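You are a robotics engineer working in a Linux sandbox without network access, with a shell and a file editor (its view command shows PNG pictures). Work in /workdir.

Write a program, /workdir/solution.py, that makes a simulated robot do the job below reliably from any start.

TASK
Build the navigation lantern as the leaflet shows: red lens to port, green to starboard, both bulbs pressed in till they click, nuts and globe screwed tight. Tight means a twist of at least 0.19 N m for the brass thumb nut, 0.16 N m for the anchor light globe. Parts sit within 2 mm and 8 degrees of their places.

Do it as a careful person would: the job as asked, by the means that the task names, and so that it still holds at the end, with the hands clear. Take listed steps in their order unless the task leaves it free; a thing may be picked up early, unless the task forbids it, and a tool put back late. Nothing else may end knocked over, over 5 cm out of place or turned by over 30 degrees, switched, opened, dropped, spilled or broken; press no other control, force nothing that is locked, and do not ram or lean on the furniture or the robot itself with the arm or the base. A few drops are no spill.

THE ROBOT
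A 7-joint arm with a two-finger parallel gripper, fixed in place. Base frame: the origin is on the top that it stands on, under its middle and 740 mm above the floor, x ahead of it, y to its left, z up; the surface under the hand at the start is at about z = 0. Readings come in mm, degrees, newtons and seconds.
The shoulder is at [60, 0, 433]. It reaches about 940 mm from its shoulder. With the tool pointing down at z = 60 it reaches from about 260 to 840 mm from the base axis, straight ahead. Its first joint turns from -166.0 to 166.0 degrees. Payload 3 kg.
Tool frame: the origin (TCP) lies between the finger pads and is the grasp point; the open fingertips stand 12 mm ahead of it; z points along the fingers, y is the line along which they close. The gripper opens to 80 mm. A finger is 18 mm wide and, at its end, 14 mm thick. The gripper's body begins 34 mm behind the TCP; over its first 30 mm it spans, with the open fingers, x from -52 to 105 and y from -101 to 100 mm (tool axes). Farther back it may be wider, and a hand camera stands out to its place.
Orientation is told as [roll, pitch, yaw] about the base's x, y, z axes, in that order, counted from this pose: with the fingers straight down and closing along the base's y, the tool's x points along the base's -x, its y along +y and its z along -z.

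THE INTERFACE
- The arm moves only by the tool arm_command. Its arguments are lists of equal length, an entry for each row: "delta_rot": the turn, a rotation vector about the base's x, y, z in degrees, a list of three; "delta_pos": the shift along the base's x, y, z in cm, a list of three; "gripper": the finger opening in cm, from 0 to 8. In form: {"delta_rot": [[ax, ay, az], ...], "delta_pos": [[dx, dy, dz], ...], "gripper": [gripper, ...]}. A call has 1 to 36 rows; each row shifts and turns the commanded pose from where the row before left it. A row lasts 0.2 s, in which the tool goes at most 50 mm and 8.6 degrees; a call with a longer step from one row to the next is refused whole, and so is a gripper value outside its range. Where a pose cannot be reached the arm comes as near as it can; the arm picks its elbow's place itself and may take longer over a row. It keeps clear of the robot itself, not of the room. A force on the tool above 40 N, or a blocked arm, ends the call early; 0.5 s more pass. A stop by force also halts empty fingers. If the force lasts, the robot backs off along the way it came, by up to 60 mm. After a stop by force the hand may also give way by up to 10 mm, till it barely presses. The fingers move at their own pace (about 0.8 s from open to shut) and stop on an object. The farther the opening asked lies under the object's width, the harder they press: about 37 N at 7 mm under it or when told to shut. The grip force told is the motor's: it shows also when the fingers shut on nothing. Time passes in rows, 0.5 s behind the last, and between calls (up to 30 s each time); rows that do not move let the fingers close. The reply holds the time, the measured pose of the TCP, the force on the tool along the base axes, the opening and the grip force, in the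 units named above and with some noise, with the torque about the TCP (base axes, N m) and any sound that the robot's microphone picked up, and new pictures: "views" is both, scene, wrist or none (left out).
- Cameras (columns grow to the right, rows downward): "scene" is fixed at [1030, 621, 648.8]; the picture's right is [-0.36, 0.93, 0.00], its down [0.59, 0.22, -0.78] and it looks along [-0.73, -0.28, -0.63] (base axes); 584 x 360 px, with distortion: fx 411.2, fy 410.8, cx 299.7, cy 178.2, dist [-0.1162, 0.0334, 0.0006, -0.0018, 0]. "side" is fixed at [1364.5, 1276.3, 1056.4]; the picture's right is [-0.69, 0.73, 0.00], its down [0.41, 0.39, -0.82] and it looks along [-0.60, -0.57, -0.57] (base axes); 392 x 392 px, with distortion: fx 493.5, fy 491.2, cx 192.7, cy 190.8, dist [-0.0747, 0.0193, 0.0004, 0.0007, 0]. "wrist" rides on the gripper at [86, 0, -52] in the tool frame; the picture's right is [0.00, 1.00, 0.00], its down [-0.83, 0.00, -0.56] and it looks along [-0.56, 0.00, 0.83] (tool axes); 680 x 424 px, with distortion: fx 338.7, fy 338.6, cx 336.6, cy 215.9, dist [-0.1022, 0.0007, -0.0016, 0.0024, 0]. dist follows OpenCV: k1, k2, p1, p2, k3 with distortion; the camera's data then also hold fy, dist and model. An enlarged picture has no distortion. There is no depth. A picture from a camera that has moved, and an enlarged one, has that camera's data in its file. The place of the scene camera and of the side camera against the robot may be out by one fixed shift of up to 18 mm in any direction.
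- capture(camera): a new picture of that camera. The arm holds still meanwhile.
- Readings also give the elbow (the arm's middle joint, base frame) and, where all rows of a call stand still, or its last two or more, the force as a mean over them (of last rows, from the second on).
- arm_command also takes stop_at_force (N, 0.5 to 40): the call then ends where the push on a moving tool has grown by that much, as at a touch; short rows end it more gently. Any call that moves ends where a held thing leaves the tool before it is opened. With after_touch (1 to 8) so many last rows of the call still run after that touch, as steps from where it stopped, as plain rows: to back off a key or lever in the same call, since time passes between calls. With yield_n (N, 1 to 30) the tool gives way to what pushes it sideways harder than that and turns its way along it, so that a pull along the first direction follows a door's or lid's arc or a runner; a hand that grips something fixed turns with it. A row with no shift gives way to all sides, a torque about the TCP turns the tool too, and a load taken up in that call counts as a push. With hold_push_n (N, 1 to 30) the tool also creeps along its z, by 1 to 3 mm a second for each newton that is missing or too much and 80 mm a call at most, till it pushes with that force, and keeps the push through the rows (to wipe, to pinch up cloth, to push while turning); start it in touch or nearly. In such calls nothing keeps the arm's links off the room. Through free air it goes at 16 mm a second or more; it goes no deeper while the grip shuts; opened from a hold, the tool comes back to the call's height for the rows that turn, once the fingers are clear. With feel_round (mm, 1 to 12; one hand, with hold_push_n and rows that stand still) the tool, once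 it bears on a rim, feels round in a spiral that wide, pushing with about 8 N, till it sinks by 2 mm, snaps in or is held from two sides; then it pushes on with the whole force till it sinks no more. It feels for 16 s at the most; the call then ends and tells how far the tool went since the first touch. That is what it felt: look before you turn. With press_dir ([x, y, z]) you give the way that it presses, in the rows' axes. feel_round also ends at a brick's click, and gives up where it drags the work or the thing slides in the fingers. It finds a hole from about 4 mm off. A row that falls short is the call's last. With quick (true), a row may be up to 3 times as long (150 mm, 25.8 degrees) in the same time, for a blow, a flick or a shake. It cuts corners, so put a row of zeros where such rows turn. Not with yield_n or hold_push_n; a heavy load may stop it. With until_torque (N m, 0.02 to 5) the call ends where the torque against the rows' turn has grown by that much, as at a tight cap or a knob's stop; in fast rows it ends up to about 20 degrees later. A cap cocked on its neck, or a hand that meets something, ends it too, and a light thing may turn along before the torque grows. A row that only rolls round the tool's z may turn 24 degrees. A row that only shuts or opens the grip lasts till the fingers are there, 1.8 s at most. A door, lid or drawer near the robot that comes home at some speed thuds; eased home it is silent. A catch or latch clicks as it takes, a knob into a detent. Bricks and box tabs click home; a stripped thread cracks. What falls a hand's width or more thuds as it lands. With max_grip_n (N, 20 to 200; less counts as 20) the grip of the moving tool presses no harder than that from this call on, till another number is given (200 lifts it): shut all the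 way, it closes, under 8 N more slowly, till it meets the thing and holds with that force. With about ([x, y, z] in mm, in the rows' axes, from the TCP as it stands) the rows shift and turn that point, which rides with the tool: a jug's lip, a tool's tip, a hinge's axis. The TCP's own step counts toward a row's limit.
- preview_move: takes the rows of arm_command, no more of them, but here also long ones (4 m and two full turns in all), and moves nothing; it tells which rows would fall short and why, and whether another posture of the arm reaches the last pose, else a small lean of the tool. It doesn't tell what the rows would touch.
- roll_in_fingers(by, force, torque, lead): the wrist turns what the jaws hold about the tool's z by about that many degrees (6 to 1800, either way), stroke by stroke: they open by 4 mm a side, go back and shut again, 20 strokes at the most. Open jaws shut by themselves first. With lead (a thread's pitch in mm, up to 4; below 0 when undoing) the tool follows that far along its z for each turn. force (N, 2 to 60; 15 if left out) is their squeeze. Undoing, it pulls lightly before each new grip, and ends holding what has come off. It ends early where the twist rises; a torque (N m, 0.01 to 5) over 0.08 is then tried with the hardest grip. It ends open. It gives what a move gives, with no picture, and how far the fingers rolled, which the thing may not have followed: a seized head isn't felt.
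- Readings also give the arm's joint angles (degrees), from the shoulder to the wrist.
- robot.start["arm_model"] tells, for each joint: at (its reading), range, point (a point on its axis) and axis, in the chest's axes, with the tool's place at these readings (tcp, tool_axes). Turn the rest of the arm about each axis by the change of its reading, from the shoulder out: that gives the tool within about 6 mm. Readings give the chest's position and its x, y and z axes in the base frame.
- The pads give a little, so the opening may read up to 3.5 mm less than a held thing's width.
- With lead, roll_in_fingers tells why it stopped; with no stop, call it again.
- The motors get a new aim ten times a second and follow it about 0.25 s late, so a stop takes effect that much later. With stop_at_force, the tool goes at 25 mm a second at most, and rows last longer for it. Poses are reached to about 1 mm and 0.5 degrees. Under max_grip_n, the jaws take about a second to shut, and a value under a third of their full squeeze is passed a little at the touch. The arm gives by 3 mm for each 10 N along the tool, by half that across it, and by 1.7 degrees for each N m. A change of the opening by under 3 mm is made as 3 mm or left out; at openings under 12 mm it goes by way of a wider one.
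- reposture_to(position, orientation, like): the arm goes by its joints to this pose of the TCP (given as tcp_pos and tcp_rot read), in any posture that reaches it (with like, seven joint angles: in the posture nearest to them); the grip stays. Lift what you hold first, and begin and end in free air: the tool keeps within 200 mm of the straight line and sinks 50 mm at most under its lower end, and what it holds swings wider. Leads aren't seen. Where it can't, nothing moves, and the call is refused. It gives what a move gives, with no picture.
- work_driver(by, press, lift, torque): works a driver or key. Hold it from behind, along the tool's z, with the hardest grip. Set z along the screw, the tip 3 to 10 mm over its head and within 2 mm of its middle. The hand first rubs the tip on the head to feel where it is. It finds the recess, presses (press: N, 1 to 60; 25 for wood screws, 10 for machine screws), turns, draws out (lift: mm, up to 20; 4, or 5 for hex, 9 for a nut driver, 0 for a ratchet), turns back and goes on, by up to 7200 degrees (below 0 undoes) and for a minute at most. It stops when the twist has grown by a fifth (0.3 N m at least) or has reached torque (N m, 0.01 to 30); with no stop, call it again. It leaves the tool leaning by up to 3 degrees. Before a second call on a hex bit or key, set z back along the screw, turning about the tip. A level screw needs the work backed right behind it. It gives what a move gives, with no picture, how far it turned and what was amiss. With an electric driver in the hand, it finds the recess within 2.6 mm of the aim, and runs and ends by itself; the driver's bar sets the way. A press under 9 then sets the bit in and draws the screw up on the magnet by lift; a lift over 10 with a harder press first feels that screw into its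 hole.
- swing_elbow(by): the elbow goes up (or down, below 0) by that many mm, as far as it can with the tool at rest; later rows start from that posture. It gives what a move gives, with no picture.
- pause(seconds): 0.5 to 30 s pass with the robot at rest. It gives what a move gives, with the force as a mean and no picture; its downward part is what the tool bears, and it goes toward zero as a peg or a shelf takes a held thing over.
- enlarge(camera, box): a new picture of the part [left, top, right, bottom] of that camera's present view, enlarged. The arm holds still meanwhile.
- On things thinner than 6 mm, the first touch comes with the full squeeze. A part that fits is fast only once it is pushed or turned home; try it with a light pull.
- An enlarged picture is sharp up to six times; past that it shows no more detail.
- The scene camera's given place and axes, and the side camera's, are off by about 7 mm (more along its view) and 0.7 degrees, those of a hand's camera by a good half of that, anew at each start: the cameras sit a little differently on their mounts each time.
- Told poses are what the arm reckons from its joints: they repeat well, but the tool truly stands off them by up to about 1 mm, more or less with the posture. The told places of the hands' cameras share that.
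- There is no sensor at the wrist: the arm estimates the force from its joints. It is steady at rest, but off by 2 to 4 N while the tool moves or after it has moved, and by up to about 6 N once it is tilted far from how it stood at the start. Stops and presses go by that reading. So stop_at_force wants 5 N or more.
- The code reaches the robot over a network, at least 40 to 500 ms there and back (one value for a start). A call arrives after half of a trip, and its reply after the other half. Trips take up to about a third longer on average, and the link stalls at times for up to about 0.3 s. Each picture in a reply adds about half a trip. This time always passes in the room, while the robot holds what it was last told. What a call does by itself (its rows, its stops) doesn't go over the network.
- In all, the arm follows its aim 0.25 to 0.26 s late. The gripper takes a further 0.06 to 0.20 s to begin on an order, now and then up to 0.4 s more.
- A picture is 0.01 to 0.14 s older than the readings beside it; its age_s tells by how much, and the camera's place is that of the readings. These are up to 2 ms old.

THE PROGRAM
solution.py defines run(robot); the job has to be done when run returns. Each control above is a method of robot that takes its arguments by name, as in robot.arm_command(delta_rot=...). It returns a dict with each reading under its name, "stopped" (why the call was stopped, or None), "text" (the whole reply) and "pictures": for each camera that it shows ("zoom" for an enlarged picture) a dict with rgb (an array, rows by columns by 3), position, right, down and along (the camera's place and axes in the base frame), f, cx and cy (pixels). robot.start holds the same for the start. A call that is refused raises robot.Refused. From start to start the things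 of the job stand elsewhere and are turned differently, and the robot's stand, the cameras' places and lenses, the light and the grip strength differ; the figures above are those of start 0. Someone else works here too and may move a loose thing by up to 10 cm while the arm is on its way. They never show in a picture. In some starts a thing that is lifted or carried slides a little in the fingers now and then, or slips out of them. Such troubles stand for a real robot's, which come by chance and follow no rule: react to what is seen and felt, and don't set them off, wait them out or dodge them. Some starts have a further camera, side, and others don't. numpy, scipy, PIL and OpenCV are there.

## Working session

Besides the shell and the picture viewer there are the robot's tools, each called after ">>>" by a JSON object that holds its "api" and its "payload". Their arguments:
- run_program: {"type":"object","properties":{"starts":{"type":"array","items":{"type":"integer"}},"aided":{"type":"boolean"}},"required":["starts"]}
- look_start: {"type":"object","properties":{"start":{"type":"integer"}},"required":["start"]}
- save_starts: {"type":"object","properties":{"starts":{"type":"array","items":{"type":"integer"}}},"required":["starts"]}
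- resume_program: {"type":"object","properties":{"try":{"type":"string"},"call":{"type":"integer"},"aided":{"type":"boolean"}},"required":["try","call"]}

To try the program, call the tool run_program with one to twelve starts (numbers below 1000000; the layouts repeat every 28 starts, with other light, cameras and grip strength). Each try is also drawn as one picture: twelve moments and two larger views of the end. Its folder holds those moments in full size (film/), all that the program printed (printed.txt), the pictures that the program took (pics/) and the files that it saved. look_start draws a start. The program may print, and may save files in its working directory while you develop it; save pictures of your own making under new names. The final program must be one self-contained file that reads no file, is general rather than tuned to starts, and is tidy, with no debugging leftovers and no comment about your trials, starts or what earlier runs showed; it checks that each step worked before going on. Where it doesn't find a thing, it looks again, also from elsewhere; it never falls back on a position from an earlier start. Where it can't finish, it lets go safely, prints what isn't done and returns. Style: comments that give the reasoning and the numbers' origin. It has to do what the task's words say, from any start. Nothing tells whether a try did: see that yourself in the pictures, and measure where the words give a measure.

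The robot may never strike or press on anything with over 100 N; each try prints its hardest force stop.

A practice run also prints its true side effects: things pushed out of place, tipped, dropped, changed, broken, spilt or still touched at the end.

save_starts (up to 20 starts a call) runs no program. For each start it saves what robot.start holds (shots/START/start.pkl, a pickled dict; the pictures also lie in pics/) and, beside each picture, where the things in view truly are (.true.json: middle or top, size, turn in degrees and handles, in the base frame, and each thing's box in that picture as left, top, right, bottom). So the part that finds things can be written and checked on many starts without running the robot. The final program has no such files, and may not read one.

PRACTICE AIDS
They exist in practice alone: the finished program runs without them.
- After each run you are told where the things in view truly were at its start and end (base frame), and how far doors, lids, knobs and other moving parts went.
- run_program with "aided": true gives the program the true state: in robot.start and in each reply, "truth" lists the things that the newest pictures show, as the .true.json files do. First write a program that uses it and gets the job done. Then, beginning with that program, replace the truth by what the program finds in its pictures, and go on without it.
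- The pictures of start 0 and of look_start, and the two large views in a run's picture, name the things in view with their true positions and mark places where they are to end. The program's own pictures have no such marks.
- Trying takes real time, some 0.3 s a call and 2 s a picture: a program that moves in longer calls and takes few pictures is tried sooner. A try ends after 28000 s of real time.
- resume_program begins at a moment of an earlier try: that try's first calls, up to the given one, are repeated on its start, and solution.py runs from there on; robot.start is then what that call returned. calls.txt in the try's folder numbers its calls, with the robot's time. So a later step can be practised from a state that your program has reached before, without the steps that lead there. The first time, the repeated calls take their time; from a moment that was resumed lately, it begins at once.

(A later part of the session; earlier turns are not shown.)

```bash
cd /workdir; cat src/70_hand.py
```

```text
# ---------------------------------------------------------------------------------------------
# Taking parts, carrying them and putting them in
# ---------------------------------------------------------------------------------------------

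GRIP = 30  # N: enough to push a part home, and short of the full squeeze
TOUCH = 8  # N: twice what the force reading errs while the arm moves


def apart(A, B, point=(0, 0, 0)):
    """How far two poses carry a point apart, and by how many degrees they differ."""
    return np.linalg.norm(carry(A, point) - carry(B, point)), np.linalg.norm(rotvec(inv(A) @ B))


def near(A, B, mm, degrees, point=(0, 0, 0)):
    return np.less(apart(A, B, point), (mm, degrees)).all()


class Hand(Bench):
    """Moves parts. held is the part in the fingers, with its pose in the tool's frame as last
    seen; gripped is that pose as it was taken, or where it has slid to since.

    A planner takes the ground, a kind, its pose and the possible picks, and gives a carry or None.
    """

    def __init__(self, robot):
        super().__init__(robot)
        self.held, self.gripped, self.held_width = None, None, 0.0

    def toward(self, seats):
        return lambda ground, kind, T, picks: choose_carry(self.chain, ground, self.foot, kind, T,
                                                           seats, picks)

    def away_from(self, point, distance):
        def planner(ground, kind, T, picks):
            spots, cost = free_spots(self.chain, ground, self.foot, carry(T, kind.shape.middle))
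            cost = cost + 10 * (np.linalg.norm((spots - point)[:, :2], axis=1) < distance)
            return next((option for rest in range(len(kind.rests)) for option in
                         set_downs(self.chain, ground, kind, picks, rest, spots, cost)), None)
        return planner

    def anyhow(self, ground, kind, T, picks):
        spots = free_spots(self.chain, ground, self.foot, carry(T, kind.shape.middle))
        return next(iter(tumbles(self.chain, ground, kind, picks[0], *spots)), None)

    def plan(self, part, planner, without=()):
        """A carry for a loose part, by a square grasp if there is one, and not one that failed."""
        ground = self.ground([part, *without])
        for awkward in (False, True):
            picks = [p for p in list_picks(self.chain, ground, part.kind, part.T, awkward)
                     if not any(near(part.T @ p.reach, T, 8, 10) for T in self.failed)]
            plan = picks and planner(ground, part.kind, part.T, picks)
            if plan:
                return plan
        return None

    def rise(self, by=HOVER):
        """Goes straight up, or as far as the arm can."""
        arm = self.arm
        if not (arm.along(column(self.chain, arm.aim, arm.joints)[0][:int(by / 15) + 1], 20)
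                or arm.short):
            raise Trouble(f"stopped on the way up: {arm.stopped}")

    def sink(self, T, q, slow, force=TOUCH):
        """Comes straight down to T, slowly for the last few mm; False if it touched on the way."""
        arm = self.arm
        way = [U for U in column(self.chain, T, q)[0][:0:-1]
               if T[2, 3] + slow < U[2, 3] < arm.aim[2, 3] - 5]
        # The arm stops a quarter of a second late: at 1.5 mm a row that adds only 6 N.
        poses = arm.legs([arm.aim, *way, raised(T, slow)], 5) + arm.between(raised(T, slow), T, 1.5)
        return arm.follow(poses, stop_at_force=force)

    def approach(self, part, planner, plan):
        """Brings the hand over a part and looks again; gives the part and the carry for it."""
        kind = part.kind
        for _ in range(4):
            self.failed.append(part.T @ plan.reach)
            self.travel(*above(self.chain, self.failed[-1], plan.pick_q, HOVER), self.ground())
            self.failed.pop()
            self.open_wide()
            former, self.lost = part, part.middle()
            found = self.notice(self.look(around(former.middle(), kind.shape.radius + 25)), former)
            if former in self.loose:
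                return former, plan
            found = [p for p in found if p.kind is kind]
            if not found:
                break
            part = min(found, key=lambda p: np.linalg.norm(p.middle() - former.middle()))
            if kind.turned:
                part.T = part.T @ pose(R=turn(Z, heading((inv(part.T) @ former.T)[:3, 0])))
            if near(part.T, former.T, 3, 6, kind.shape.middle):
                return part, plan
            part.T = kind.levelled(part.T)
            plan = self.plan(part, planner)
            if plan is None:
                break
        raise Trouble(f"the {kind.name} is no longer as it was seen")

    def grasp(self, part, plan):
        """Comes down on a part from above, and shuts the fingers on it."""
        arm, reach = self.arm, part.T @ plan.reach
        arm.grip(plan.opening)
        self.sink(raised(reach, -1.5 * plan.touch), plan.pick_q, 6 if plan.touch else 1)
        if arm.tool[2, 3] - reach[2, 3] > 3 or arm.short:
            raise Trouble(f"the hand was stopped on its way down to the {part.kind.name}")
        arm.grip(0, max_grip_n=GRIP)
        if abs(arm.width - plan.width) > 3:
            arm.grip(plan.opening)
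            raise Trouble(f"the fingers did not shut on the {part.kind.name}")
        # The pads centre the part and square it, but along them it stays where it stood.
        missed = untwist(inv(reach) @ arm.tool) * (1, 0, 1, 0, 1, 0)
        self.gripped, self.held_width = inv(plan.grasp @ twist(missed)), arm.width
        self.held = Part(part.kind, self.gripped)

    def take(self, part, planner, plan):
        """Grips a loose part and lifts it; gives the carry."""
        part, plan = self.approach(part, planner, plan)
        self.failed.append(part.T @ plan.reach)
        self.grasp(part, plan)
        self.failed.pop()
        self.loose.remove(part)
        self.lost = None
        self.rise()
        return plan

    def holding(self):
        return self.held is not None and self.arm.width > max(2, 0.6 * self.held_width)

    def still_held(self):
        if not self.holding():
            raise Trouble(f"the {self.held.kind.name} has left the fingers")

    def inspect(self):
        """Measures how the held part sits in the fingers."""
        self.still_held()
        shape = self.held.kind.shape
        view = self.look(around(carry(self.arm.tool @ self.held.T, shape.middle), shape.radius + 5))

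        def fit(start, spread, reach):
            sighting = self.sighting(view, shape, lambda x: view.nearer(
                view.tool @ twist(x[:6]) @ start, shape, x[6]), self.lantern())
            x = settle([sighting], spread, reach)
            outline = sighting.rim.sum()
            return twist(x[:6]) @ start, sighting.support * min(1, outline / 40), outline

        # One picture tells little of depth, so the part is taken to be within about half a
        # millimetre of where it was gripped, unless it is clearly seen to have slid or swung.
        T, support, outline = fit(self.gripped, [0.7, 0.7, 0.4, 0.5, 1, 1.5, 1.5], 3)
        if outline < 35:
            return  # it is hidden, as a screen may be behind the large bulb
        if support < 0.8 or not near(T, self.gripped, 1.8, 2.5, shape.middle):
            down = -view.tool[2, :3] * (1, 0, 1)
            starts = [pose(down * by, turn(Y, swing)) @ self.gripped for by in (0, 4, 8)
                      for swing in range(-24, 25, 12) if support < 0.8]
            fits = [fit(start, [2, 0.7, 3, 1, 5, 3, 1], 4) for start in [self.gripped, *starts]]
            slid = max(fits, key=lambda f: f[1] + 0.12 * (f is fits[0]))
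            if slid[1] > max(0.7, support - 0.05):
                T, support, _ = slid
                self.gripped = T
        if support > 0.55:
            self.held.T = T

    def replan(self, planner):
        """A carry for the held part as it sits in the fingers now."""
        kind, grasp = self.held.kind, inv(self.held.T)
        final = kind.fits(grasp, self.held_width)
        pick = Carry(0, grasp, grasp, 0, self.held_width, False, self.arm.joints, final)
        state = self.ground(), kind, self.arm.aim @ self.held.T, [pick]
        plan = planner(*state) or self.away_from(self.foot[:3, 3], 0)(*state) or self.anyhow(*state)
        if plan is None:
            raise Trouble(f"no place to put the {kind.name} down")
        return plan

    def bring(self, planner, plan):
        """Carries the held part over its target; gives the carry as it stands by then."""
        kind, ground = self.held.kind, self.ground()
        self.inspect()
        for _ in range(4):
            if plan is None or not near(inv(plan.grasp), self.held.T, 4, 6):
                plan = self.replan(planner)
            # Its lower end stays 14 mm over all that is near its way down.
            cloud = carry(plan.target, kind.cloud)
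            rise = ground.height(cloud, 14).max() + 14 - cloud[:, 2].min()
            self.travel(*above(self.chain, plan.put, plan.put_q, max(rise, 30)), ground,
                        carry(self.held.T, kind.cloud[::4]))
            self.inspect()
            if near(inv(plan.grasp), self.held.T, 4, 6):
                return plan
        raise Trouble(f"the {kind.name} keeps sliding in the fingers")

    def let_go(self):
        self.arm.grip(release_for(self.held_width))
        self.held = None

    def set_down(self, plan):
        """Lowers the held part till it touches the board, and leaves it there."""
        arm, kind = self.arm, self.held.kind
        upright = plan.target[2, 2] > 0.9
        tool = plan.target @ inv(self.held.T) if upright else raised(plan.put, -2 * TIP_GAP)
        self.sink(raised(tool, -4), plan.put_q, 9, 6)
        self.still_held()
        if arm.tool[2, 3] - tool[2, 3] > 5:
            raise Trouble(f"the {kind.name} met something above the board")
        self.let_go()
        self.loose.append(Part(kind, plan.target))
        self.rise()

    def make_room(self, part, planner):
        """Sets aside the neighbour that keeps the hand from a part, the tallest first.

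        If none does, the part itself is moved in any way that the hand can.
        """
        others = [p for p in self.loose if 0 < np.linalg.norm(p.middle() - part.middle()) < 230]
        others.sort(key=lambda p: -p.middle()[2])
        aside, moves = self.away_from(part.middle(), 230), []
        if self.plan(part, planner, others):
            moves = [(p, aside) for p in others if self.plan(part, planner, [p])]
            moves += [(p, aside) for p in others]
        for thing, way in moves + [(part, self.away_from(part.middle(), 100)), (part, self.anyhow)]:
            plan = self.plan(thing, way)
            if plan:
                return self.set_down(self.bring(way, self.take(thing, way, plan)))
        self.failed.append(pose(part.middle()))
        raise Trouble(f"the hand can't get at the {part.kind.name}")

    def fetch(self, kind, seats):
        """Brings a part of this kind over one of the seats, held so that it can go in."""
        planner = self.toward(seats)
        for _ in range(9):
            part = self.find(kind)
            if kind in LENSES:
                self.tell_top(part)
            plan = self.plan(part, planner)
            if plan is None:
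                self.make_room(part, planner)
                continue
            plan = self.bring(planner, self.take(part, planner, plan))
            if plan.final:
                return plan
            self.set_down(plan)
        raise Trouble(f"the {kind.name} never came to stand where it can be taken")

    def steer(self, T):
        """Comes down to T till the arm reads it within 0.3 mm sideways; gives the aim's offset.

        The joints stick a little, and come to rest otherwise after each small move up and down.
        """
        arm, offset = self.arm, np.zeros(3)
        for _ in range(4):
            miss = (arm.tool - T)[:3, 3] * (1, 1, 0)
            if np.linalg.norm(miss) < 0.3:
                break
            offset -= 0.5 * miss
            arm.follow([shifted(T, offset + 4 * Z), shifted(T, offset + 2 * Z), shifted(T, offset)])
        return offset

    def lower(self, tool, entry, home, feel):
        """Comes down toward a pose, feeling round where it meets the rim; True if it got in."""
        arm, felt = self.arm, not feel
        over = raised(tool, entry + 3)
        if arm.line(over, 5, stop_at_force=TOUCH):
            arm.line(shifted(tool, self.steer(over) - 3 * Z), 1.5, stop_at_force=TOUCH)
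        for _ in range(3):
            self.still_held()
            height = arm.tool[2, 3] - tool[2, 3]
            if height < home and felt or height > entry + 4:
                break
            arm.follow([arm.aim] * 2, hold_push_n=TOUCH, feel_round=2.5)
            felt = felt or "sank" in (arm.stopped or "")
            if arm.tool[2, 3] - tool[2, 3] > max(home, height - 1.5):
                break
        return felt and arm.tool[2, 3] - tool[2, 3] < home

    def put_in(self, plan, entry, home, feel=False):
        """Lowers the held part into its seat; gives the tool's pose for the part fully home.

        The part meets the seat's rim entry mm above that pose, and is in when under home mm.
        With feel, it has to be felt held from the sides as well.
        """
        arm, kind, top, aside = self.arm, self.held.kind, self.arm.aim[2, 3], np.zeros(3)
        bottom = kind.shape.corners[kind.shape.corners[:, 2] < 0.1]
        for _ in range(5):
            foot = self.foot_in(self.look(), [(kind.shape, arm.tool @ self.held.T)])
            seat = foot @ inv(self.foot) @ plan.target
            tool = shifted(seat @ inv(self.held.T), aside)
            arm.line(raised(tool, top - tool[2, 3]))
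            got_in = self.lower(tool, entry, home, feel)
            # With one end on the rim a part swings in the fingers and the hand sinks all the same.
            self.inspect()
            T = arm.tool @ self.held.T
            if got_in and carry(inv(seat) @ T, bottom)[:, 2].max() < home + 1.5:
                return raised(arm.tool, (seat - T)[2, 3])
            # It leans away from the end that is caught, and that is the way it has to go.
            lean = T[:3, 2] * (1, 1, 0)
            aside += 0.7 * unit(lean) * (np.linalg.norm(lean) > 0.03)
            arm.line(raised(arm.aim, top - arm.aim[2, 3]), 10)
            self.inspect()
        raise Trouble(f"the {kind.name} does not go into its place")

    def recover(self):
        """After a trouble: frees the hand, and sets down what it still holds."""
        arm = self.arm
        if self.held and not self.holding():
            self.held, self.lost = None, np.r_[arm.tool[:2, 3], 20]
        if not self.held and arm.opening == 0:
            arm.grip(release_for(arm.width))
        if arm.aim[2, 3] < STUD_TOP + HOVER:
            self.rise()
        if self.held:
            self.notice(self.look(), hiding=[(self.held.kind.shape, arm.tool @ self.held.T)])
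            aside = self.away_from(arm.tool[:3, 3], 50)
            self.set_down(self.bring(aside, None))

    def withdraw(self):
        self.recover()
        self.rise(150)
```

```bash
cd /workdir; cat src/80_job.py src/90_run.py
```

```text
# ---------------------------------------------------------------------------------------------
# The leaflet's steps
# ---------------------------------------------------------------------------------------------

NUT_PITCH, GLOBE_PITCH = 1.0, 3.0
# The task asks for 0.19 and 0.16 N m; the torque reading wavers by about 0.06 N m.
NUT_TWIST, GLOBE_TWIST = 0.25, 0.35
# The seventh joint turns from -209 to 119 degrees: a stroke uses most of that.
WRIST_MIDDLE, STROKE = -45.0, 280.0


def any_way_round(T):
    return [T @ pose(R=turn(Z, a)) for a in range(0, 360, 15)]


class Job(Hand):
    """Seats are given in the foot's frame. fresh is the part let go of in the present step."""

    def __init__(self, robot):
        super().__init__(robot)
        self.fresh = self.regrip = None

    def attempt(self, action, *arguments):
        """Does something, and after a trouble clears up and begins it again."""
        self.fresh = None
        for tries in range(10):
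            try:
                if tries:
                    self.recover()
                action(*arguments)
                return True
            # A view that shows nothing of a shape leaves a fit without numbers.
            except (Trouble, self.robot.Refused, np.linalg.LinAlgError) as trouble:
                print("Trouble:", trouble)
        return False

    def leave(self, plan):
        """Lets go of a part that is in its seat, and counts it to the lantern."""
        self.fresh, grasp = Part(self.held.kind, plan.target), inv(self.held.T)
        self.regrip = plan._replace(reach=grasp, grasp=grasp, touch=False, pick_q=plan.put_q,
                                    opening=release_for(self.held_width))
        self.mounted.append(self.fresh)
        self.let_go()
        self.rise(45)

    def over(self, point, unlike):
        """Goes 30 mm above a point on the lantern, turned away from some poses.

        Gives the pose in which the fingers point straight down at it.
        """
        T = np.array(any_way_round(pose(carry(self.foot, point), FINGERS_DOWN)))
        q, room = self.chain.solve(T)
        cost = abs(q - self.arm.joints).max(1) + 100 * np.maximum(0, 5 - room)
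        for U in unlike:
            cost += 400 * (T[:, :3, 0] @ U[:3, 0] > 0)
        self.travel(*above(self.chain, T[cost.argmin()], q[cost.argmin()], 30), self.ground())
        self.open_wide()
        return T[cost.argmin()]

    def measure(self, name, point, fit, unlike=()):
        """What fit() finds from over a point of the lantern, from a side where it shows well.

        Also gives how the hand is turned there, with the fingers straight down.
        """
        sides = [pose(R=R) for R in unlike]
        for _ in range(3):
            sides.append(self.over(point, sides))
            support, found = fit()
            if support > 0.6:
                return found, sides[-1][:3, :3]
        if self.fresh:
            self.mounted.remove(self.fresh)
            self.fresh, self.lost = None, self.fresh.middle()
        raise Trouble(f"the {name} is not to be seen in its place")

    def pose_of(self, part, unlike=()):
        """Looks at a part on the lantern; gives its true pose, and how the hand is turned."""
        shape = part.kind.shape
        bottom = shape.middle * (1, 1, 0)
        others = [(s, T) for s, T in self.lantern() if T is not part.T]

        def fit():
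            view, fits = self.look(around(part.middle(), shape.radius + 12)), []
            for high in (0, 4, 8):
                sighting = self.sighting(view, shape, lambda x: view.nearer(
                    part.T @ about(bottom, x[:6]), shape, x[6]), others)
                x = settle([sighting], [0.5, 0.5, 8, 3, 3, 1, 1.5], 3, high * np.eye(7)[2])
                fits.append((sighting.support * min(1, sighting.seen / 60),
                             part.T @ about(bottom, x[:6])))
            return max(fits, key=lambda f: f[0])

        top = carry(inv(self.foot) @ part.T, bottom + (shape.corners[:, 2].max() + 10) * Z)
        return self.measure(part.kind.name, top, fit, unlike)

    def slot_in(self, kind, seat, entry):
        """Sets in a part that only stands in its seat; one that stays high is set in afresh."""
        if not self.fresh:
            plan = self.fetch(kind, self.foot @ seat[None])
            self.put_in(plan, entry, 1.8)
            self.leave(plan)
        for tries in range(3):
            # From one side a lean can pass for height, so what seems high gets a second look.
            turns, plan = [], self.regrip
            for _ in range(2):
                T, R = self.pose_of(self.fresh, turns)
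                turns.append(R)
                # The task allows 2 mm and 8 degrees. A screen has 3 degrees of play in its slot.
                if (T - self.fresh.T)[2, 3] < 1.5 + 0.25 * tries and angle(T[:3, 2], Z) < 6:
                    return
            self.travel(*above(self.chain, T @ plan.reach, plan.pick_q, 45), self.ground())
            self.grasp(Part(kind, T), plan)
            self.mounted.remove(self.fresh)
            self.fresh = None
            self.rise(45)
            self.inspect()
            self.put_in(plan, entry, 1.8)
            self.leave(plan)
        raise Trouble(f"the {kind.name} does not stay down in its place")

    def press_in(self, kind, seat):
        """Sets a bulb into its socket and presses it, harder each time, till it clicks."""
        arm = self.arm
        if not self.fresh:
            plan = self.fetch(kind, self.foot @ any_way_round(seat))
            arm.sounds.clear()
            home = self.put_in(plan, 13, 8)
            for force in (24, 30, 37):
                if "snap" in arm.sounds:
                    break
                # The arm gives by 0.3 mm to the newton: the aim has to lie that far under the seat.
                arm.line(raised(home, -0.3 * force - 3), 1, stop_at_force=force,
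                         max_grip_n=force + 8)
                if not arm.stopped:
                    arm.line(raised(arm.tool, 0.3 * arm.force[2]))
                self.still_held()
            if "snap" not in arm.sounds:
                raise Trouble(f"the {kind.name} does not click")
            self.leave(plan)

    # ----- The nuts and the globe -----

    def nut_gap(self, stud):
        """How far a nut stands above where it would meet a level deck (below zero if it has
        tipped the deck), and the tool's pose for turning it.
        """
        # From 17 mm over the deck the pads cover the knurl all the way down the stud.
        point = stud[:3, 3] + (DECK_TOP + 17) * Z

        def fit():
            foot, fits = self.foot_in(self.look()), []
            view = self.look(np.vstack([around(carry(foot @ stud, [0, 0, STUD_TOP]), 25),
                                        around(carry(foot, [0, 0, DECK_SEAT]), 45)]))

            # The unknowns: the foot's error (3), the deck's pose (6), the gap, the nut's size.
            def deck(x):
                # It tips about the lenses' edge, so its middle rises by 0.7 mm to the degree.
                rise = 0.7 * np.linalg.norm(x[6:8])
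                return foot @ pose(x[:3] + (DECK_SEAT + rise) * Z) @ twist(x[3:9])

            def nut(x):
                return view.nearer(foot @ pose(x[:3] + (DECK_TOP + x[9]) * Z) @ stud, NUT, x[10])

            for gap in (0, 2.5, 5, 7.5):
                x = gap * np.eye(11)[9]
                sightings = [self.sighting(view, DECK, deck, [(NUT, nut(x))]),
                             self.sighting(view, NUT, nut)]
                x = settle(sightings, [0.3, 0.3, 0.3, 0.3, 0.3, 0.2, 1.5, 1.5, 0.4, 20, 3], 3, x)
                fits.append((sightings[1].support, (x[9], carry(foot, point + x[:3]))))
            return max(fits, key=lambda f: f[0])

        (gap, place), R = self.measure("nut", point, fit)
        return gap, pose(place, R)

    def stroke(self, T, by, grip, **options):
        """Winds the open hand back, grips the nut, bears down by its lead, turns it and opens.

        Gives why the turn was stopped, or None.
        """
        def rolled(start, by):
            # A row that only rolls may turn 24 degrees.
            n = int(abs(by) / 23) + 1
            return [start @ pose(R=turn(Z, by * k / n)) for k in range(n + 1)]

        arm, opening = self.arm, self.arm.opening
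        wind = rolled(pose(T[:3, 3], arm.aim[:3, :3]), WRIST_MIDDLE - by / 2 - arm.joints[6])
        if arm.follow(wind + wind[-1:], [opening] * len(wind) + [0], max_grip_n=grip):
            arm.follow(rolled(raised(arm.aim, -NUT_PITCH * by / 360), by), **options)
        stopped = arm.stopped
        arm.grip(opening)
        return stopped

    def turn_nut(self, T, by, grip):
        """Lowers the open fingers round a nut, and turns it by so many degrees."""
        self.arm.grip(34)
        if not self.arm.line(T, 5, stop_at_force=TOUCH):
            raise Trouble("the fingers don't get round the nut")
        count = int(abs(by) / STROKE) + 1
        for _ in range(count):
            if self.stroke(T, by / count, grip):
                raise Trouble("the hand was stopped while it turned the nut")

    def put_nut(self, stud):
        """Puts a nut on and spins it down to half a millimetre over the deck.

        The studs stand outside the lenses that bear the deck: one nut tightened alone would tip it.
        """
        if not self.fresh:
            plan = self.fetch(THUMB_NUT, self.foot @ any_way_round(raised(stud, DECK_TOP)))
            self.put_in(plan, 11, 10, feel=True)
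            self.leave(plan)
        for _ in range(6):
            gap, T = self.nut_gap(stud)
            if -0.2 < gap < 1:
                return
            # A long way is cut a little short, since the thread may catch early.
            self.turn_nut(T, (gap - 0.5 - 0.1 * max(gap, 0)) * 360 / NUT_PITCH, 20)
        raise Trouble("the nut does not run down its stud")

    def tighten_nut(self, stud):
        """Turns a nut on till the fingers slip on its knurl, then measures the twist.

        At this grip they slip at 0.3 to 0.4 N m, which is a surer limit than the torque reading.
        """
        gap, T = self.nut_gap(stud)
        # The deck and the lenses take up about 200 degrees before the nut is tight.
        self.turn_nut(T, max(gap, 0) * 360 / NUT_PITCH + 270, 34)
        if not any("torque" in (self.stroke(T, STROKE, 34, until_torque=NUT_TWIST) or "")
                   for _ in range(4)):
            raise Trouble("the nut does not get tight")

    def put_globe(self):
        """Puts the globe on and turns it till it is down and the twist has risen twice running."""
        arm, firm = self.arm, False
        if not self.fresh:
            plan = self.fetch(ANCHOR_GLOBE, self.foot @ any_way_round(pose([0, 0, DECK_TOP])))
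            self.put_in(plan, 13, 11, feel=True)
            self.leave(plan)
        for _ in range(4):
            T, R = self.pose_of(self.fresh)
            gap = (T - self.fresh.T)[2, 3]
            if firm and gap < 2.5:
                return
            arm.grip(64, max_grip_n=200)
            if not arm.line(pose(carry(T, [0, 0, 45]), R), 5, stop_at_force=TOUCH):
                raise Trouble("the fingers don't get round the globe")
            firm = all(arm.tighten(by, GLOBE_PITCH, GLOBE_TWIST)
                       for by in (360 * max(gap, 0) / GLOBE_PITCH + 360, 180))
        raise Trouble("the globe does not get tight")

    def steps(self):
        """What the leaflet shows, in its order."""
        def lens(bearing):
            return pose([0, 0, FLOOR], turn(Z, bearing))

        places, rim = ("bow", "port", "starboard"), RIM - FLOOR
        yield "find the lantern's foot and its parts", self.orient
        yield "press the large bulb in", self.press_in, LARGE_BULB, pose([0, 0, FLOOR])
        yield "set the port screen in", self.slot_in, LIGHT_SCREEN, SLOTS[1], rim
        yield "set the starboard screen in", self.slot_in, LIGHT_SCREEN, SLOTS[2], rim
        yield "set the red lens in to port", self.slot_in, RED_LENS, lens(SECTOR / 2), rim
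        yield "set the green lens in to starboard", self.slot_in, GREEN_LENS, lens(-SECTOR / 2), rim
        yield "set the stern lens in", self.slot_in, STERN_LENS, lens(180), rim
        yield "put the deck on", self.slot_in, LANTERN_DECK, pose([0, 0, DECK_SEAT]), 16
        for place, stud in zip(places, STUDS):
            yield f"put the {place} nut on", self.put_nut, stud
        for again in ("", " again, as the deck has settled"):
            for place, stud in zip(places, STUDS):
                yield f"tighten the {place} nut{again}", self.tighten_nut, stud
        yield "press the small bulb in", self.press_in, SMALL_BULB, pose([0, 0, DECK_TOP])
        yield "screw the globe on", self.put_globe
def run(robot):
    job = Job(robot)
    steps = list(job.steps())
    while steps and job.attempt(*steps[0][1:]):
        print("Done:", steps.pop(0)[0])
    if steps:
        print("Not done:", "; ".join(step[0] for step in steps))
    job.attempt(job.withdraw)
```

```bash
cd /workdir; cat src/60_bench.py src/40_arm.py
```

```text
# ---------------------------------------------------------------------------------------------
# Getting about and looking
# ---------------------------------------------------------------------------------------------

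class Part:
    """A part of the kit at pose T, with the scan that showed it and how sharply."""

    def __init__(self, kind, T, scan=None, sharp=0.0):
        self.kind, self.T, self.scan, self.sharp = kind, T, scan, sharp

    def middle(self):
        return carry(self.T, self.kind.shape.middle)


def about(point, v):
    """The small motion v with its turn about this point."""
    return pose(point) @ twist(v) @ pose(-np.asarray(point))


def around(point, radius):
    return point + radius * np.vstack([np.eye(3), -np.eye(3)])


# From CLOSE a picture shows the 10 cm round a part that it may have been moved by; from WIDE, half
# of the board. The SWEEP's places (foot's frame) cover the board and the table round it.
CLOSE, WIDE = 190, 320
SWEEP = [(-40, 280), (-30, -270), (0, 70), (0, -70), (-170, 90), (110, 0), (-170, -110),
         (-250, 320), (-250, -320), (100, 340), (100, -340)]


class Bench:
    """What is known of the table, with the means to move over it and to look at it."""

    def __init__(self, robot):
        self.robot, self.arm = robot, Arm(robot)
        self.chain = self.arm.chain
        self.wide = View(robot.start["pictures"]["wrist"])
        self.on_tool = inv(self.arm.tool) @ self.wide.told
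        self.mount = pose()  # how the hand's camera truly sits, against its told place
        self.foot = self.leaflet = self.khaki = self.lost = None
        self.loose, self.mounted = [], []
        self.failed = []  # tool poses in which a part could not be taken
        self.search_plate = False

    def lantern(self):
        """The foot and all that is on it by now, as shapes with their poses."""
        return ([(s, self.foot) for s in (FOOT, SOCKET, POSTS, PEDESTAL)]
                + [(p.kind.shape, p.T) for p in self.mounted])

    def furniture(self):
        return [(BASKET, self.foot), (STAND, pose()), self.leaflet]

    def ground(self, without=(), more=()):
        things = [(s, self.foot) for s in (BOARD_BLOCK, PLATE_BLOCK, HOLDERS)]
        things += [(p.kind.shape, p.T) for p in self.loose if p not in without]
        return Ground(self.foot, [carry(T, s.triangles)
                                  for s, T in [*things, *self.lantern(), *self.furniture(), *more]])

    def travel(self, T, q, ground, load=None):
        """Goes to pose T in posture q over all that is on the table, with a load's points."""
        arm = self.arm
        # In rows the arm picks its own posture, so the way across is checked again after them.
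        for _ in range(12):
            way = find_way(self.chain, ground, [arm.aim, T], [arm.joints, q], arm.width, load)
            if way and len(way[0]) == 1:
                if arm.jump(way[2][0], way[1]) and arm.along(way[2]):
                    return
                break
            # With no way from here, the arm's own choice of posture may yet take the hand higher;
            # once over the lantern, it also makes for the middle of its reach.
            out = (arm.aim[:3, 3] - self.chain.points[0]) * (1, 1, 0)
            aside = unit(out) * np.clip(500 - np.linalg.norm(out), -20, 20) * (arm.aim[2, 3] > 200)
            if not (arm.along(way[0] if way else [arm.aim, shifted(arm.aim, 30 * Z + aside)])
                    or arm.short):
                break
        raise Trouble(f"stopped on the way: {arm.stopped or 'none is free'}")

    def look(self, points=None):
        """An enlarged picture from the hand, of all that it sees or round these points."""
        box = np.r_[0, 0, self.wide.size]
        if points is not None:
            uv = self.wide.pixels(carry(inv(self.arm.tool @ self.on_tool @ self.mount), points))
            half = self.wide.size / 2 * np.clip((np.ptp(uv, axis=0) / self.wide.size).max(), 0.2, 1)
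            middle = np.clip((uv.min(0) + uv.max(0)) / 2, half, self.wide.size - half)
            box = np.r_[middle - half, middle + half]
        self.arm.note(self.robot.pause(seconds=0.5))
        reply = self.robot.enlarge(camera="wrist", box=box.round().astype(int).tolist())
        return self.seen(reply["pictures"]["zoom"])

    def seen(self, picture):
        """The view in a picture from the hand, placed by the tool's reading at rest.

        The picture's own axes are finer than that reading, but its place is a millimetre off it.
        """
        view = View(picture, self.arm.width)
        view.tool = pose(self.arm.tool[:3, 3], (view.told @ inv(self.on_tool))[:3, :3])
        view.told = view.tool @ self.on_tool
        view.camera = view.told @ self.mount
        return view

    def look_at(self, target, distance, ground, leans=(0, 15, 34), unlike=(), radius=None,
                side=(0, 0, 0)):
        """Aims the camera at the target, from a given side or from the handiest new one."""
        camera = self.on_tool @ self.mount
        turns = [turn(Z, yaw) @ FINGERS_DOWN @ turn(Y, lean) @ turn(X, roll)
                 for yaw in range(0, 360, 15) for lean in leans for roll in (0, -20, 20)]
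        T = np.array([pose(target - R @ carry(camera, [0, 0, distance]), R) for R in turns])
        cost, q = rate(self.chain, ground, raised(T, -20), 80)
        q, room = self.chain.solve(T, q)
        eyes = (T @ camera)[:, :3, 3]
        sight = target + unit(eyes - target)[:, None] * np.arange(45, distance, 5)[:, None]
        cost += 6 * (ground.height(sight, 14) > sight[..., 2]).any(1)
        cost += np.abs(q - self.arm.joints).max(1) / 60 + np.where(room > 2, 0, np.inf)
        cost -= 15 * unit(eyes - target) @ side
        for view in unlike:
            cost += 5 * np.maximum(0, T[:, :3, 1] @ view.tool[:3, 1])
        if cost.min() == np.inf:
            if distance > 600:
                raise Trouble("no place from which to look there")
            return self.look_at(target, distance + 70, ground, (0, 15, 34), unlike, radius, side)
        self.travel(T[cost.argmin()], q[cost.argmin()], ground)
        self.open_wide()
        return self.look(radius and around(target, radius))

    def open_wide(self):
        if self.arm.opening < 80:
            self.arm.grip(80)

    def hand_in(self, view):
        """The fingers as something that hides what lies behind them."""
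        return fingers(view.width), view.tool

    def sighting(self, view, shape, place, blockers=()):
        """A shape at pose place(x) in a view, behind the fingers and these shapes."""
        back = inv(view.camera)
        return Sighting(view, shape, lambda x: back @ place(x),
                        [(s, back @ T) for s, T in [self.hand_in(view), *blockers]])

    def fit(self, views, shape, T, spread, reach, blockers=(), prior=None):
        """A shape's pose near T in these views, and the share of its outline that they bear out.

        spread is in the base's axes. The pose is as the first view has it: in another posture
        the arm errs otherwise, by about a millimetre.
        """
        middle = carry(T, shape.middle)
        sightings = [self.sighting(v, shape, lambda x, i=i: shifted(
            about(middle, x[:6]) @ T, x[3 + 3 * i:6 + 3 * i] * (i > 0)), blockers)
            for i, v in enumerate(views)]
        x = settle(sightings, np.r_[spread, np.ones(3 * len(views) - 3)], reach,
                   prior=prior and (lambda x: prior(about(middle, x[:6]) @ T)))
        seen = sum(s.seen for s in sightings)
        return about(middle, x[:6]) @ T, sum(s.support * s.seen for s in sightings) / max(seen, 60)

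    # ----- The things that stay where they are -----

    def calibrate(self, views, reach, pads=False):
        """Finds the foot and the camera's true seat on the hand together, from several sides.

        The far plate alone can't tell a shift of the camera from a turn; the near pads settle it.
        """
        foot = self.foot

        def place(x, k):
            there = shifted(foot @ twist(x[6:12]), x[12 + 3 * k:15 + 3 * k])
            return views[k].camera @ inv(views[k].told @ twist(x[:6])) @ there

        sightings = [self.sighting(v, shape, lambda x, k=k: place(x, k), self.lantern())
                     for k, v in enumerate(views) for shape in (PLATE, LABELS)]
        faces = [(PAD_FACES, inv(self.on_tool @ self.mount))]
        sightings += [Sighting(v, PADS, lambda x: inv(self.on_tool @ twist(x[:6])), faces, 1, 80)
                      for v in views if pads]
        # The camera is off by about 4 mm and 0.4 degrees, the foot stands flat on the table, and
        # the arm errs by some tenths of a millimetre from view to view.
        spread = np.r_[5, 5, 5, 0.6, 0.6, 0.6, 20, 20, 0.7, 0.001, 0.001, 5, [0.3] * 3 * len(views)]
        x = settle(sightings, spread, reach, np.r_[untwist(self.mount), 0 * spread[6:]],
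                   lambda x: np.array([(foot @ twist(x[6:12]))[2, 3] / 0.5]))
        self.mount, self.foot = twist(x[:6]), foot @ twist(x[6:12])
        for v in views:
            v.camera = v.told @ self.mount
        return np.average([s.support for s in sightings], weights=[s.seen + 1 for s in sightings])

    def foot_in(self, view, blockers=()):
        """The foot's pose as this view has it: aiming by that takes the arm's own error out."""
        sightings = [self.sighting(view, shape, lambda x: self.foot @ twist(x),
                                   [*self.lantern(), *blockers]) for shape in (PLATE, LABELS)]
        return self.foot @ twist(settle(sightings, [1, 1, 0.7, 0.1, 0.1, 0.2], 2.5))

    def first_look(self):
        """Finds the foot from above all that stands on the table; gives the view."""
        arm, views = self.arm, []
        pictures = list(self.robot.start["pictures"].values())
        for tries in range(5):
            score, self.foot = max((find_foot(View(p)) for p in pictures), key=lambda f: f[0])
            # The foot itself scores 0.7 and more; anything else stays under 0.6.
            if score < 0.65:
                # Perhaps the arm hides it: look at the table a side at a time.
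                bearing = heading(arm.tool[:3, 3]) + 50 * (-1) ** tries * (tries + 1)
                self.foot = pose(turn(Z, bearing) @ [480, 0, 0])
            ceiling = Ground(self.foot, [carry(self.foot, Shape(
                block(-520, 480, -720, 720, 0, LEAFLET_TOP + 5)).triangles)])
            views.append(self.look_at(carry(self.foot, [60, 0, 20]), 500, ceiling, (15, 34), views))
            score, foot = find_foot(views[-1])
            if score > 0.65:
                self.foot = foot
                if self.calibrate(views[-1:], 14) > 0.6:
                    return views[-1]
            pictures = list(self.robot.capture(camera="scene")["pictures"].values())
        raise Trouble("the lantern's foot is nowhere to be seen")

    def orient(self):
        """Measures the foot, the camera's seat and the leaflet, and lists the loose parts."""
        views = [self.first_look()]

        def unsurveyed():
            # The leaflet stands just off the board's bow edge, up to 60 mm to either side.
            self.leaflet = leaflet_room(60), self.foot @ pose([BOARD[1] + 14, 0, 0])
            return self.ground(more=[(Shape(block(*BOARD, 0, TALLEST)), self.foot)])

        for leans, distance in (((34,), 260), ((0,), 220), ((0,), 220), ((0,), 220)):
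            views.append(self.look_at(carry(self.foot, [0, 0, 30]), distance, unsurveyed(), leans,
                                      views[1:]))
            self.calibrate(views, 10)
        if self.calibrate(views[1:], 4, pads=True) < 0.7:
            raise Trouble("the pictures of the foot don't agree")
        views[0].camera = views[0].told @ self.mount
        for x, y in SWEEP[:2]:
            views.append(self.look_at(carry(self.foot, [x, y, 20]), WIDE, unsurveyed(), (15, 34)))
        self.find_leaflet(views)
        for view in views[:0:-1]:
            self.notice(view)

    def find_leaflet(self, views):
        fits = []
        for side in (-45, -15, 15, 45):
            guess = self.foot @ pose([BOARD[1] + 30, side, 0])
            sightings = [self.sighting(v, LEAFLET, lambda x: guess @ twist(x), self.lantern())
                         for v in views]
            x = settle(sightings, [8, 20, 0.3, 0.05, 0.05, 3], 20)
            fits.append((np.average([s.support for s in sightings],
                                    weights=[s.seen + 1 for s in sightings]), guess @ twist(x)))
        support, T = max(fits, key=lambda f: f[0])
        if support > 0.8:
            self.leaflet = leaflet_room(3), T

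    # ----- The loose parts -----

    def lay(self, kind, T, views, blockers):
        """Fits a part that rests on the table. Only on uneven ground can it lean."""
        spin = 0.01 if kind.turned and abs(T[2, 2]) > 0.9 else 8
        back, eye, middle = inv(self.foot), views[0].camera[:3, 3], carry(T, kind.shape.middle)
        sunk = level_at(*carry(back, middle)[:2]) - carry(back @ T, kind.shape.corners)[:, 2].min()
        flat = shifted(T, (middle - eye) * sunk / (middle - eye)[2])
        best = self.fit(views, kind.shape, flat, [4, 4, 0.3, 0.05, 0.05, spin], 5, blockers)
        cloud = carry(back @ best[0], kind.cloud)
        if best[1] < 0.85 and (np.ptp(level_at(*cloud.T[:2])) or (clearances(cloud) < 4).sum() > 1):
            leaning = self.fit(views, kind.shape, best[0], [5, 5, 5, 10, 10, spin], 8, blockers,
                               lambda U: clearances(carry(back @ U, kind.cloud)).min(keepdims=True))
            if leaning[1] > best[1] + 0.1:
                return leaning[0], leaning[1] - 0.05
        return best

    def identify(self, scan, patch, former):
        """The part that a patch shows, or None. former are the parts that were thereabouts."""
        guesses = scan.guesses(patch)
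        usual = {g.kind: g for g in guesses[::-1] if not g.kind.is_odd(g.T)}
        # Tried are the best guesses, each kind in its usual rest, and what was there before.
        tries = [(g.kind, g.T) for i, g in enumerate(guesses)
                 if g.gain > 0.5 * guesses[0].gain and (i < 4 or usual.get(g.kind) is g)]
        tries += [(p.kind, p.T) for p in former if any(
            g.kind is p.kind and np.linalg.norm(p.middle() - carry(g.T, g.kind.shape.middle)) < 15
            for g in guesses)]
        blockers = self.lantern() + [(p.kind.shape, p.T) for p in self.loose]
        blockers += [(s, raised(self.foot, -1)) for s in (PLATE_BLOCK, HOLDERS)]
        best = {}
        for kind, guess in tries:
            T, support = self.lay(kind, guess, [scan.view], blockers)
            match = scan.match(kind, T, 0, scan.evidence(kind, scan.left))
            score = support + match.purity + match.gain / max(guesses[0].gain, 1) / 2
            # One view can mistake a standing part for a lying one; two can't.
            for earlier in [p.scan for p in former if p.scan
                            and np.linalg.norm(p.middle() - carry(T, kind.shape.middle)) < 50][:1]:
                then = earlier.match(kind, T, 3)
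                if then.purity > 0.4 and then.seen > 0.3:
                    both = self.lay(kind, T, [scan.view, earlier.view], blockers)
                    if both[1] > max(0.7, support - 0.15):
                        T, score = both[0], score + (both[1] + then.purity - 1) / 2
            score -= 0.2 * kind.is_odd(T)  # an odd rest needs better evidence
            if support > 0.65 and match.purity > 0.45:
                # Inner edges tell which way up a part is, but kinds differ in how well they show.
                inside = self.sighting(scan.view, kind.shape, lambda x: T, blockers).inside()
                if score + 0.6 * inside > best.get(kind, [0])[0]:
                    part = Part(kind, kind.levelled(T), scan, scan.sharpness(match))
                    best[kind] = score + 0.6 * inside, score, part
        part = max(best.values(), key=lambda b: b[1])[2] if best else None
        # A lens's outline is the same either way up: it is taken to be as it was last known.
        for known in former:
            if (part and part.kind is known.kind in LENSES and part.T[:3, 2] @ known.T[:3, 2] < -0.5
                    and np.linalg.norm(part.middle() - known.middle()) < 30):
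                part.T = part.T @ TOP_FOR_BOTTOM
        return part

    def tell_top(self, lens):
        """Looks at a lens's outer face, if that is up or level, to tell which end is its top."""
        face = lens.T[:3, 0]
        if face[2] > -0.5:
            view = self.look_at(carry(lens.T, [40, 0, 22]), 150, self.ground(), (-15, 0, 15, 34),
                                radius=35, side=face)
            T, support = self.lay(lens.kind, lens.T, [view], self.lantern())
            hiding = [self.hand_in(view), *self.lantern(), *self.furniture()]
            hiding += [(p.kind.shape, p.T) for p in self.loose if p is not lens]
            bottom, top = ribs_at_ends(view, T, hiding)
            if support > 0.65 and bottom > 1.5 * top:
                lens.T = lens.T @ TOP_FOR_BOTTOM

    def notice(self, view, afresh=None, hiding=()):
        """Brings the list of loose parts up to date with a view; gives those found anew in it."""
        scan = Scan(view, self.foot, [self.hand_in(view), *self.lantern(), *self.furniture(),
                                      *hiding], self.khaki, self.search_plate)
        self.khaki, doubted, found = scan.khaki, {}, []
        for part in self.loose[:]:
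            match = scan.match(part.kind, part.T, 4)
            if match.seen > 0.5 and (part is afresh or match.purity < 0.4
                                     or scan.sharpness(match) > 1.3 * part.sharp):
                self.loose.remove(part)
                doubted[part] = match.purity
            else:
                scan.explain(part.kind, part.T)
        for patch in scan.patches():
            part = self.identify(scan, patch, doubted)
            if part:
                found.append(part)
                self.loose.append(part)
                scan.explain(part.kind, part.T)
            else:
                scan.left &= ~patch
        # What still shows its colour, though no shape fitted it, stays on the list as it was.
        self.loose += [part for part, purity in doubted.items() if purity > 0.4 and all(
            np.linalg.norm(part.middle() - p.middle()) > 30 for p in found)]
        return found

    def find(self, kind):
        """A loose part of this kind, seen just now from close by; last, one that gave trouble."""
        def effort(part):
            failures = sum(np.linalg.norm(part.middle() - T[:3, 3]) < 30 for T in self.failed)
            return np.linalg.norm(part.middle() - self.arm.tool[:3, 3]) + 500 * failures

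        visits, strayed = [], self.lost is not None
        for _ in range(22):
            self.search_plate = kind.colours == ["pale"] and (strayed or len(visits) > 1)
            # Where it was seen, where it was lost, what could be mistaken for it, and all over:
            # for each place, the distance to look from and the looks it gets in a round.
            parts = sorted(self.loose, key=effort)
            places = [(p.middle(), CLOSE, 3, p) for p in parts if p.kind is kind]
            places += [(self.lost, WIDE, 2, None)] * (self.lost is not None)
            places += [(p.middle(), CLOSE, 1, p) for p in parts if p.kind is not kind
                       and p.kind.colours[0] == kind.colours[0]]
            places += [(carry(self.foot, [x, y, 20]), WIDE, 1, None) for x, y in SWEEP]
            earlier = [[view for there, far, view in visits
                        if far == distance and np.linalg.norm(there - place) < 30]
                       for place, distance, _, _ in places]
            k = np.argmin([len(views) // place[2] for views, place in zip(earlier, places)])
            place, distance, _, part = places[k]
            view = self.look_at(place, distance, self.ground(), unlike=earlier[k],
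                                radius=part and 100)
            visits.append((place, distance, view))
            self.lost = place if part and part.kind is kind else self.lost
            found = [p for p in self.notice(view, part) if p.kind is kind and p.sharp > 0.9
                     and np.linalg.norm(p.middle() - place) < 120]
            if part and found:
                self.lost = None
                return min(found, key=lambda p: np.linalg.norm(p.middle() - place))
        raise Trouble(f"no {kind.name} is to be seen")
# ---------------------------------------------------------------------------------------------
# The arm
# ---------------------------------------------------------------------------------------------

class Trouble(Exception):
    """A step did not work; the message says what was seen or felt."""


def told_pose(reading):
    R = Rotation.from_euler("xyz", reading["tcp_rot"], degrees=True).as_matrix()
    return pose(reading["tcp_pos"], R @ FINGERS_DOWN)


class Chain:
    """The arm's joints, for many postures at once."""

    def __init__(self, start):
        model = start["arm_model"]
        chest = pose(start["chest position"], np.transpose(start["chest axes"]))
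        self.at = np.array(model["at"])
        self.low, self.high = np.transpose(model["range"])
        self.points = carry(chest, model["point"])
        self.axes = unit(np.array(model["axis"]) @ chest[:3, :3].T)
        self.tool = chest @ pose(model["tcp"], Rotation.from_matrix(
            np.transpose(model["tool_axes"])).as_matrix())
        self.cross = np.array([np.cross(np.eye(3), a) for a in self.axes])

    def forward(self, q):
        """For postures q: a point on each joint's axis, the axes, and the tool's pose."""
        a = np.radians(q - self.at)[..., None, None]
        turns = np.eye(3) + np.sin(a) * self.cross + (1 - np.cos(a)) * (self.cross @ self.cross)
        R, t = np.tile(np.eye(3), (len(q), 1, 1)), np.zeros((len(q), 3))
        points, axes = [], []
        for j in range(7):
            points.append(R @ self.points[j] + t)
            axes.append(R @ self.axes[j])
            R = R @ turns[:, j]
            t = points[-1] - R @ self.points[j]
        T = np.tile(np.eye(4), (len(q), 1, 1))
        T[:, :3, :3], T[:, :3, 3] = R, t
        return np.stack(points, 1), np.stack(axes, 1), T @ self.tool

    def solve(self, T, seed=None):
        """Elbow-up postures for tool poses T, and the degrees left to the nearest joint limit.

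        The third joint stays as in the seed, or at zero, so a pose has one posture and its path
        can be foreseen.
        """
        T = np.reshape(T, (-1, 4, 4))
        if seed is None:
            wrist = T[:, :3, 3] - 200 * T[:, :3, 2] - self.points[0]
            q = np.tile([0.0, 15, 0, 125, 0, 45, 0], (len(T), 1))
            q[:, 0] = heading(wrist.T)
            down = Rotation.from_matrix(T[:, :3, :3] @ FINGERS_DOWN).as_quat()
            q[:, 6] = q[:, 0] - 2 * np.degrees(np.arctan2(down[:, 2], down[:, 3]))
        else:
            q = np.array(np.broadcast_to(seed, (len(T), 7)))
        free, busy = [0, 1, 3, 4, 5, 6], np.arange(len(T))
        for _ in range(25):
            points, axes, now = self.forward(q[busy])
            off = Rotation.from_matrix(T[busy, :3, :3] @ now[:, :3, :3].transpose(0, 2, 1))
            # A radian counts as 300 mm, about the distance from the wrist to the fingers.
            miss = np.c_[T[busy, :3, 3] - now[:, :3, 3], 300 * off.as_rotvec()]
            far = np.linalg.norm(miss, axis=1) > 0.3
            J = np.concatenate([np.cross(axes, now[:, None, :3, 3] - points), 300 * axes], 2)
            busy, J, miss = busy[far], J[far][:, free], miss[far]
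            if not len(busy):
                break
            step = np.linalg.solve(J @ J.transpose(0, 2, 1) + 60 * np.eye(6), J @ miss[..., None])
            step = np.degrees(step[..., 0])
            q[np.ix_(busy, free)] += step / np.maximum(1, np.abs(step).max(1) / 25)[:, None]
        middle = (self.low + self.high) / 2
        q = middle + wrap(q - middle)
        # The elbow loses its leverage when nearly straight, and a forearm rolled far over would
        # flip the wrist on the way there.
        low = np.maximum(self.low, [-180, -90, -180, 35, -115, -30, -360])
        high = np.minimum(self.high, [180, 90, 180, 180, 115, 180, 360])
        room = np.minimum(q - low, high - q).min(1)
        room[busy] = -99
        return q, room


class Arm:
    """The robot's controls, in poses. Rows add to the commanded pose, so that is kept as aim."""

    def __init__(self, robot):
        self.robot = robot
        self.chain = Chain(robot.start)
        self.sounds = []
        self.note(robot.start)
        self.aim, self.opening = self.tool, self.width

    def note(self, reply):
        if reply.get("heard"):
            self.sounds.append(reply["heard"])
        self.short = reply.get("out of reach, approached as far as the arm can")
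        self.stopped = reply["stopped"] or self.short
        self.tool, self.joints = told_pose(reply), np.array(reply["joint angles"])
        self.width, self.force = reply["width"], np.array(reply["wrist_force"])

    def jump(self, T, q, splits=3):
        """Goes by the joints to pose T in posture q; a way that is refused is taken in halves."""
        angles = Rotation.from_matrix(T[:3, :3] @ FINGERS_DOWN).as_euler("xyz", degrees=True)
        try:
            self.note(self.robot.reposture_to(position=T[:3, 3].tolist(),
                                              orientation=angles.tolist(), like=q.tolist()))
        except self.robot.Refused as refusal:
            if not splits:
                raise Trouble(f"the arm can't go there: {refusal}")
            half = (self.joints + q) / 2
            return (self.jump(self.chain.forward(half[None])[2][0], half, splits - 1)
                    and self.jump(T, q, splits - 1))
        self.aim = self.tool if self.stopped else T
        return not self.stopped

    def follow(self, poses, openings=None, **options):
        """Takes the aim through these poses, a row for each; False if the robot stopped early."""
        openings = openings or [self.opening] * len(poses)
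        for k in range(0, len(poses), 36):
            steps = list(zip([self.aim] + poses[k:k + 35], poses[k:k + 36]))
            self.note(self.robot.arm_command(
                delta_pos=[((b - a)[:3, 3] / 10).tolist() for a, b in steps],
                delta_rot=[rotvec(b[:3, :3] @ a[:3, :3].T).tolist() for a, b in steps],
                gripper=(np.clip(openings[k:k + 36], 0, 80) / 10).tolist(), **options))
            self.opening = openings[k:k + 36][-1]
            self.aim = self.tool if self.stopped or "hold_push_n" in options else steps[-1][1]
            if self.stopped:
                return False
        return True

    def between(self, A, B, step):
        shift, swing = (B - A)[:3, 3], rotvec(B[:3, :3] @ A[:3, :3].T)
        n = int(max(np.linalg.norm(shift) / step, np.linalg.norm(swing) / 8)) + 1
        return [pose(A[:3, 3] + shift * k / n, turn(swing, k / n) @ A[:3, :3])
                for k in range(1, n + 1)]

    def line(self, T, step=25.0, **options):
        """Goes straight to T, by step mm a row at most."""
        return self.follow(self.between(self.aim, T, step), **options)

    def legs(self, poses, step):
        return [T for leg in zip(poses, poses[1:]) for T in self.between(*leg, step)]

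    def along(self, poses, step=35.0):
        """Goes from the first of these close poses to the last, by every second one."""
        return self.follow(self.legs(poses[:-1:2] + poses[-1:], step))

    def grip(self, opening, **options):
        return self.follow([self.aim], [opening], **options)

    def tighten(self, by, pitch, torque):
        """Screws what is between the fingers in; True if the twist rose. The fingers end open."""
        self.note(self.robot.roll_in_fingers(by=float(min(by, 1800)), lead=pitch, force=30,
                                             torque=torque))
        self.aim, self.opening = self.tool, self.width
        return any(words in (self.stopped or "") for words in ("torque asked", "too hard"))
```

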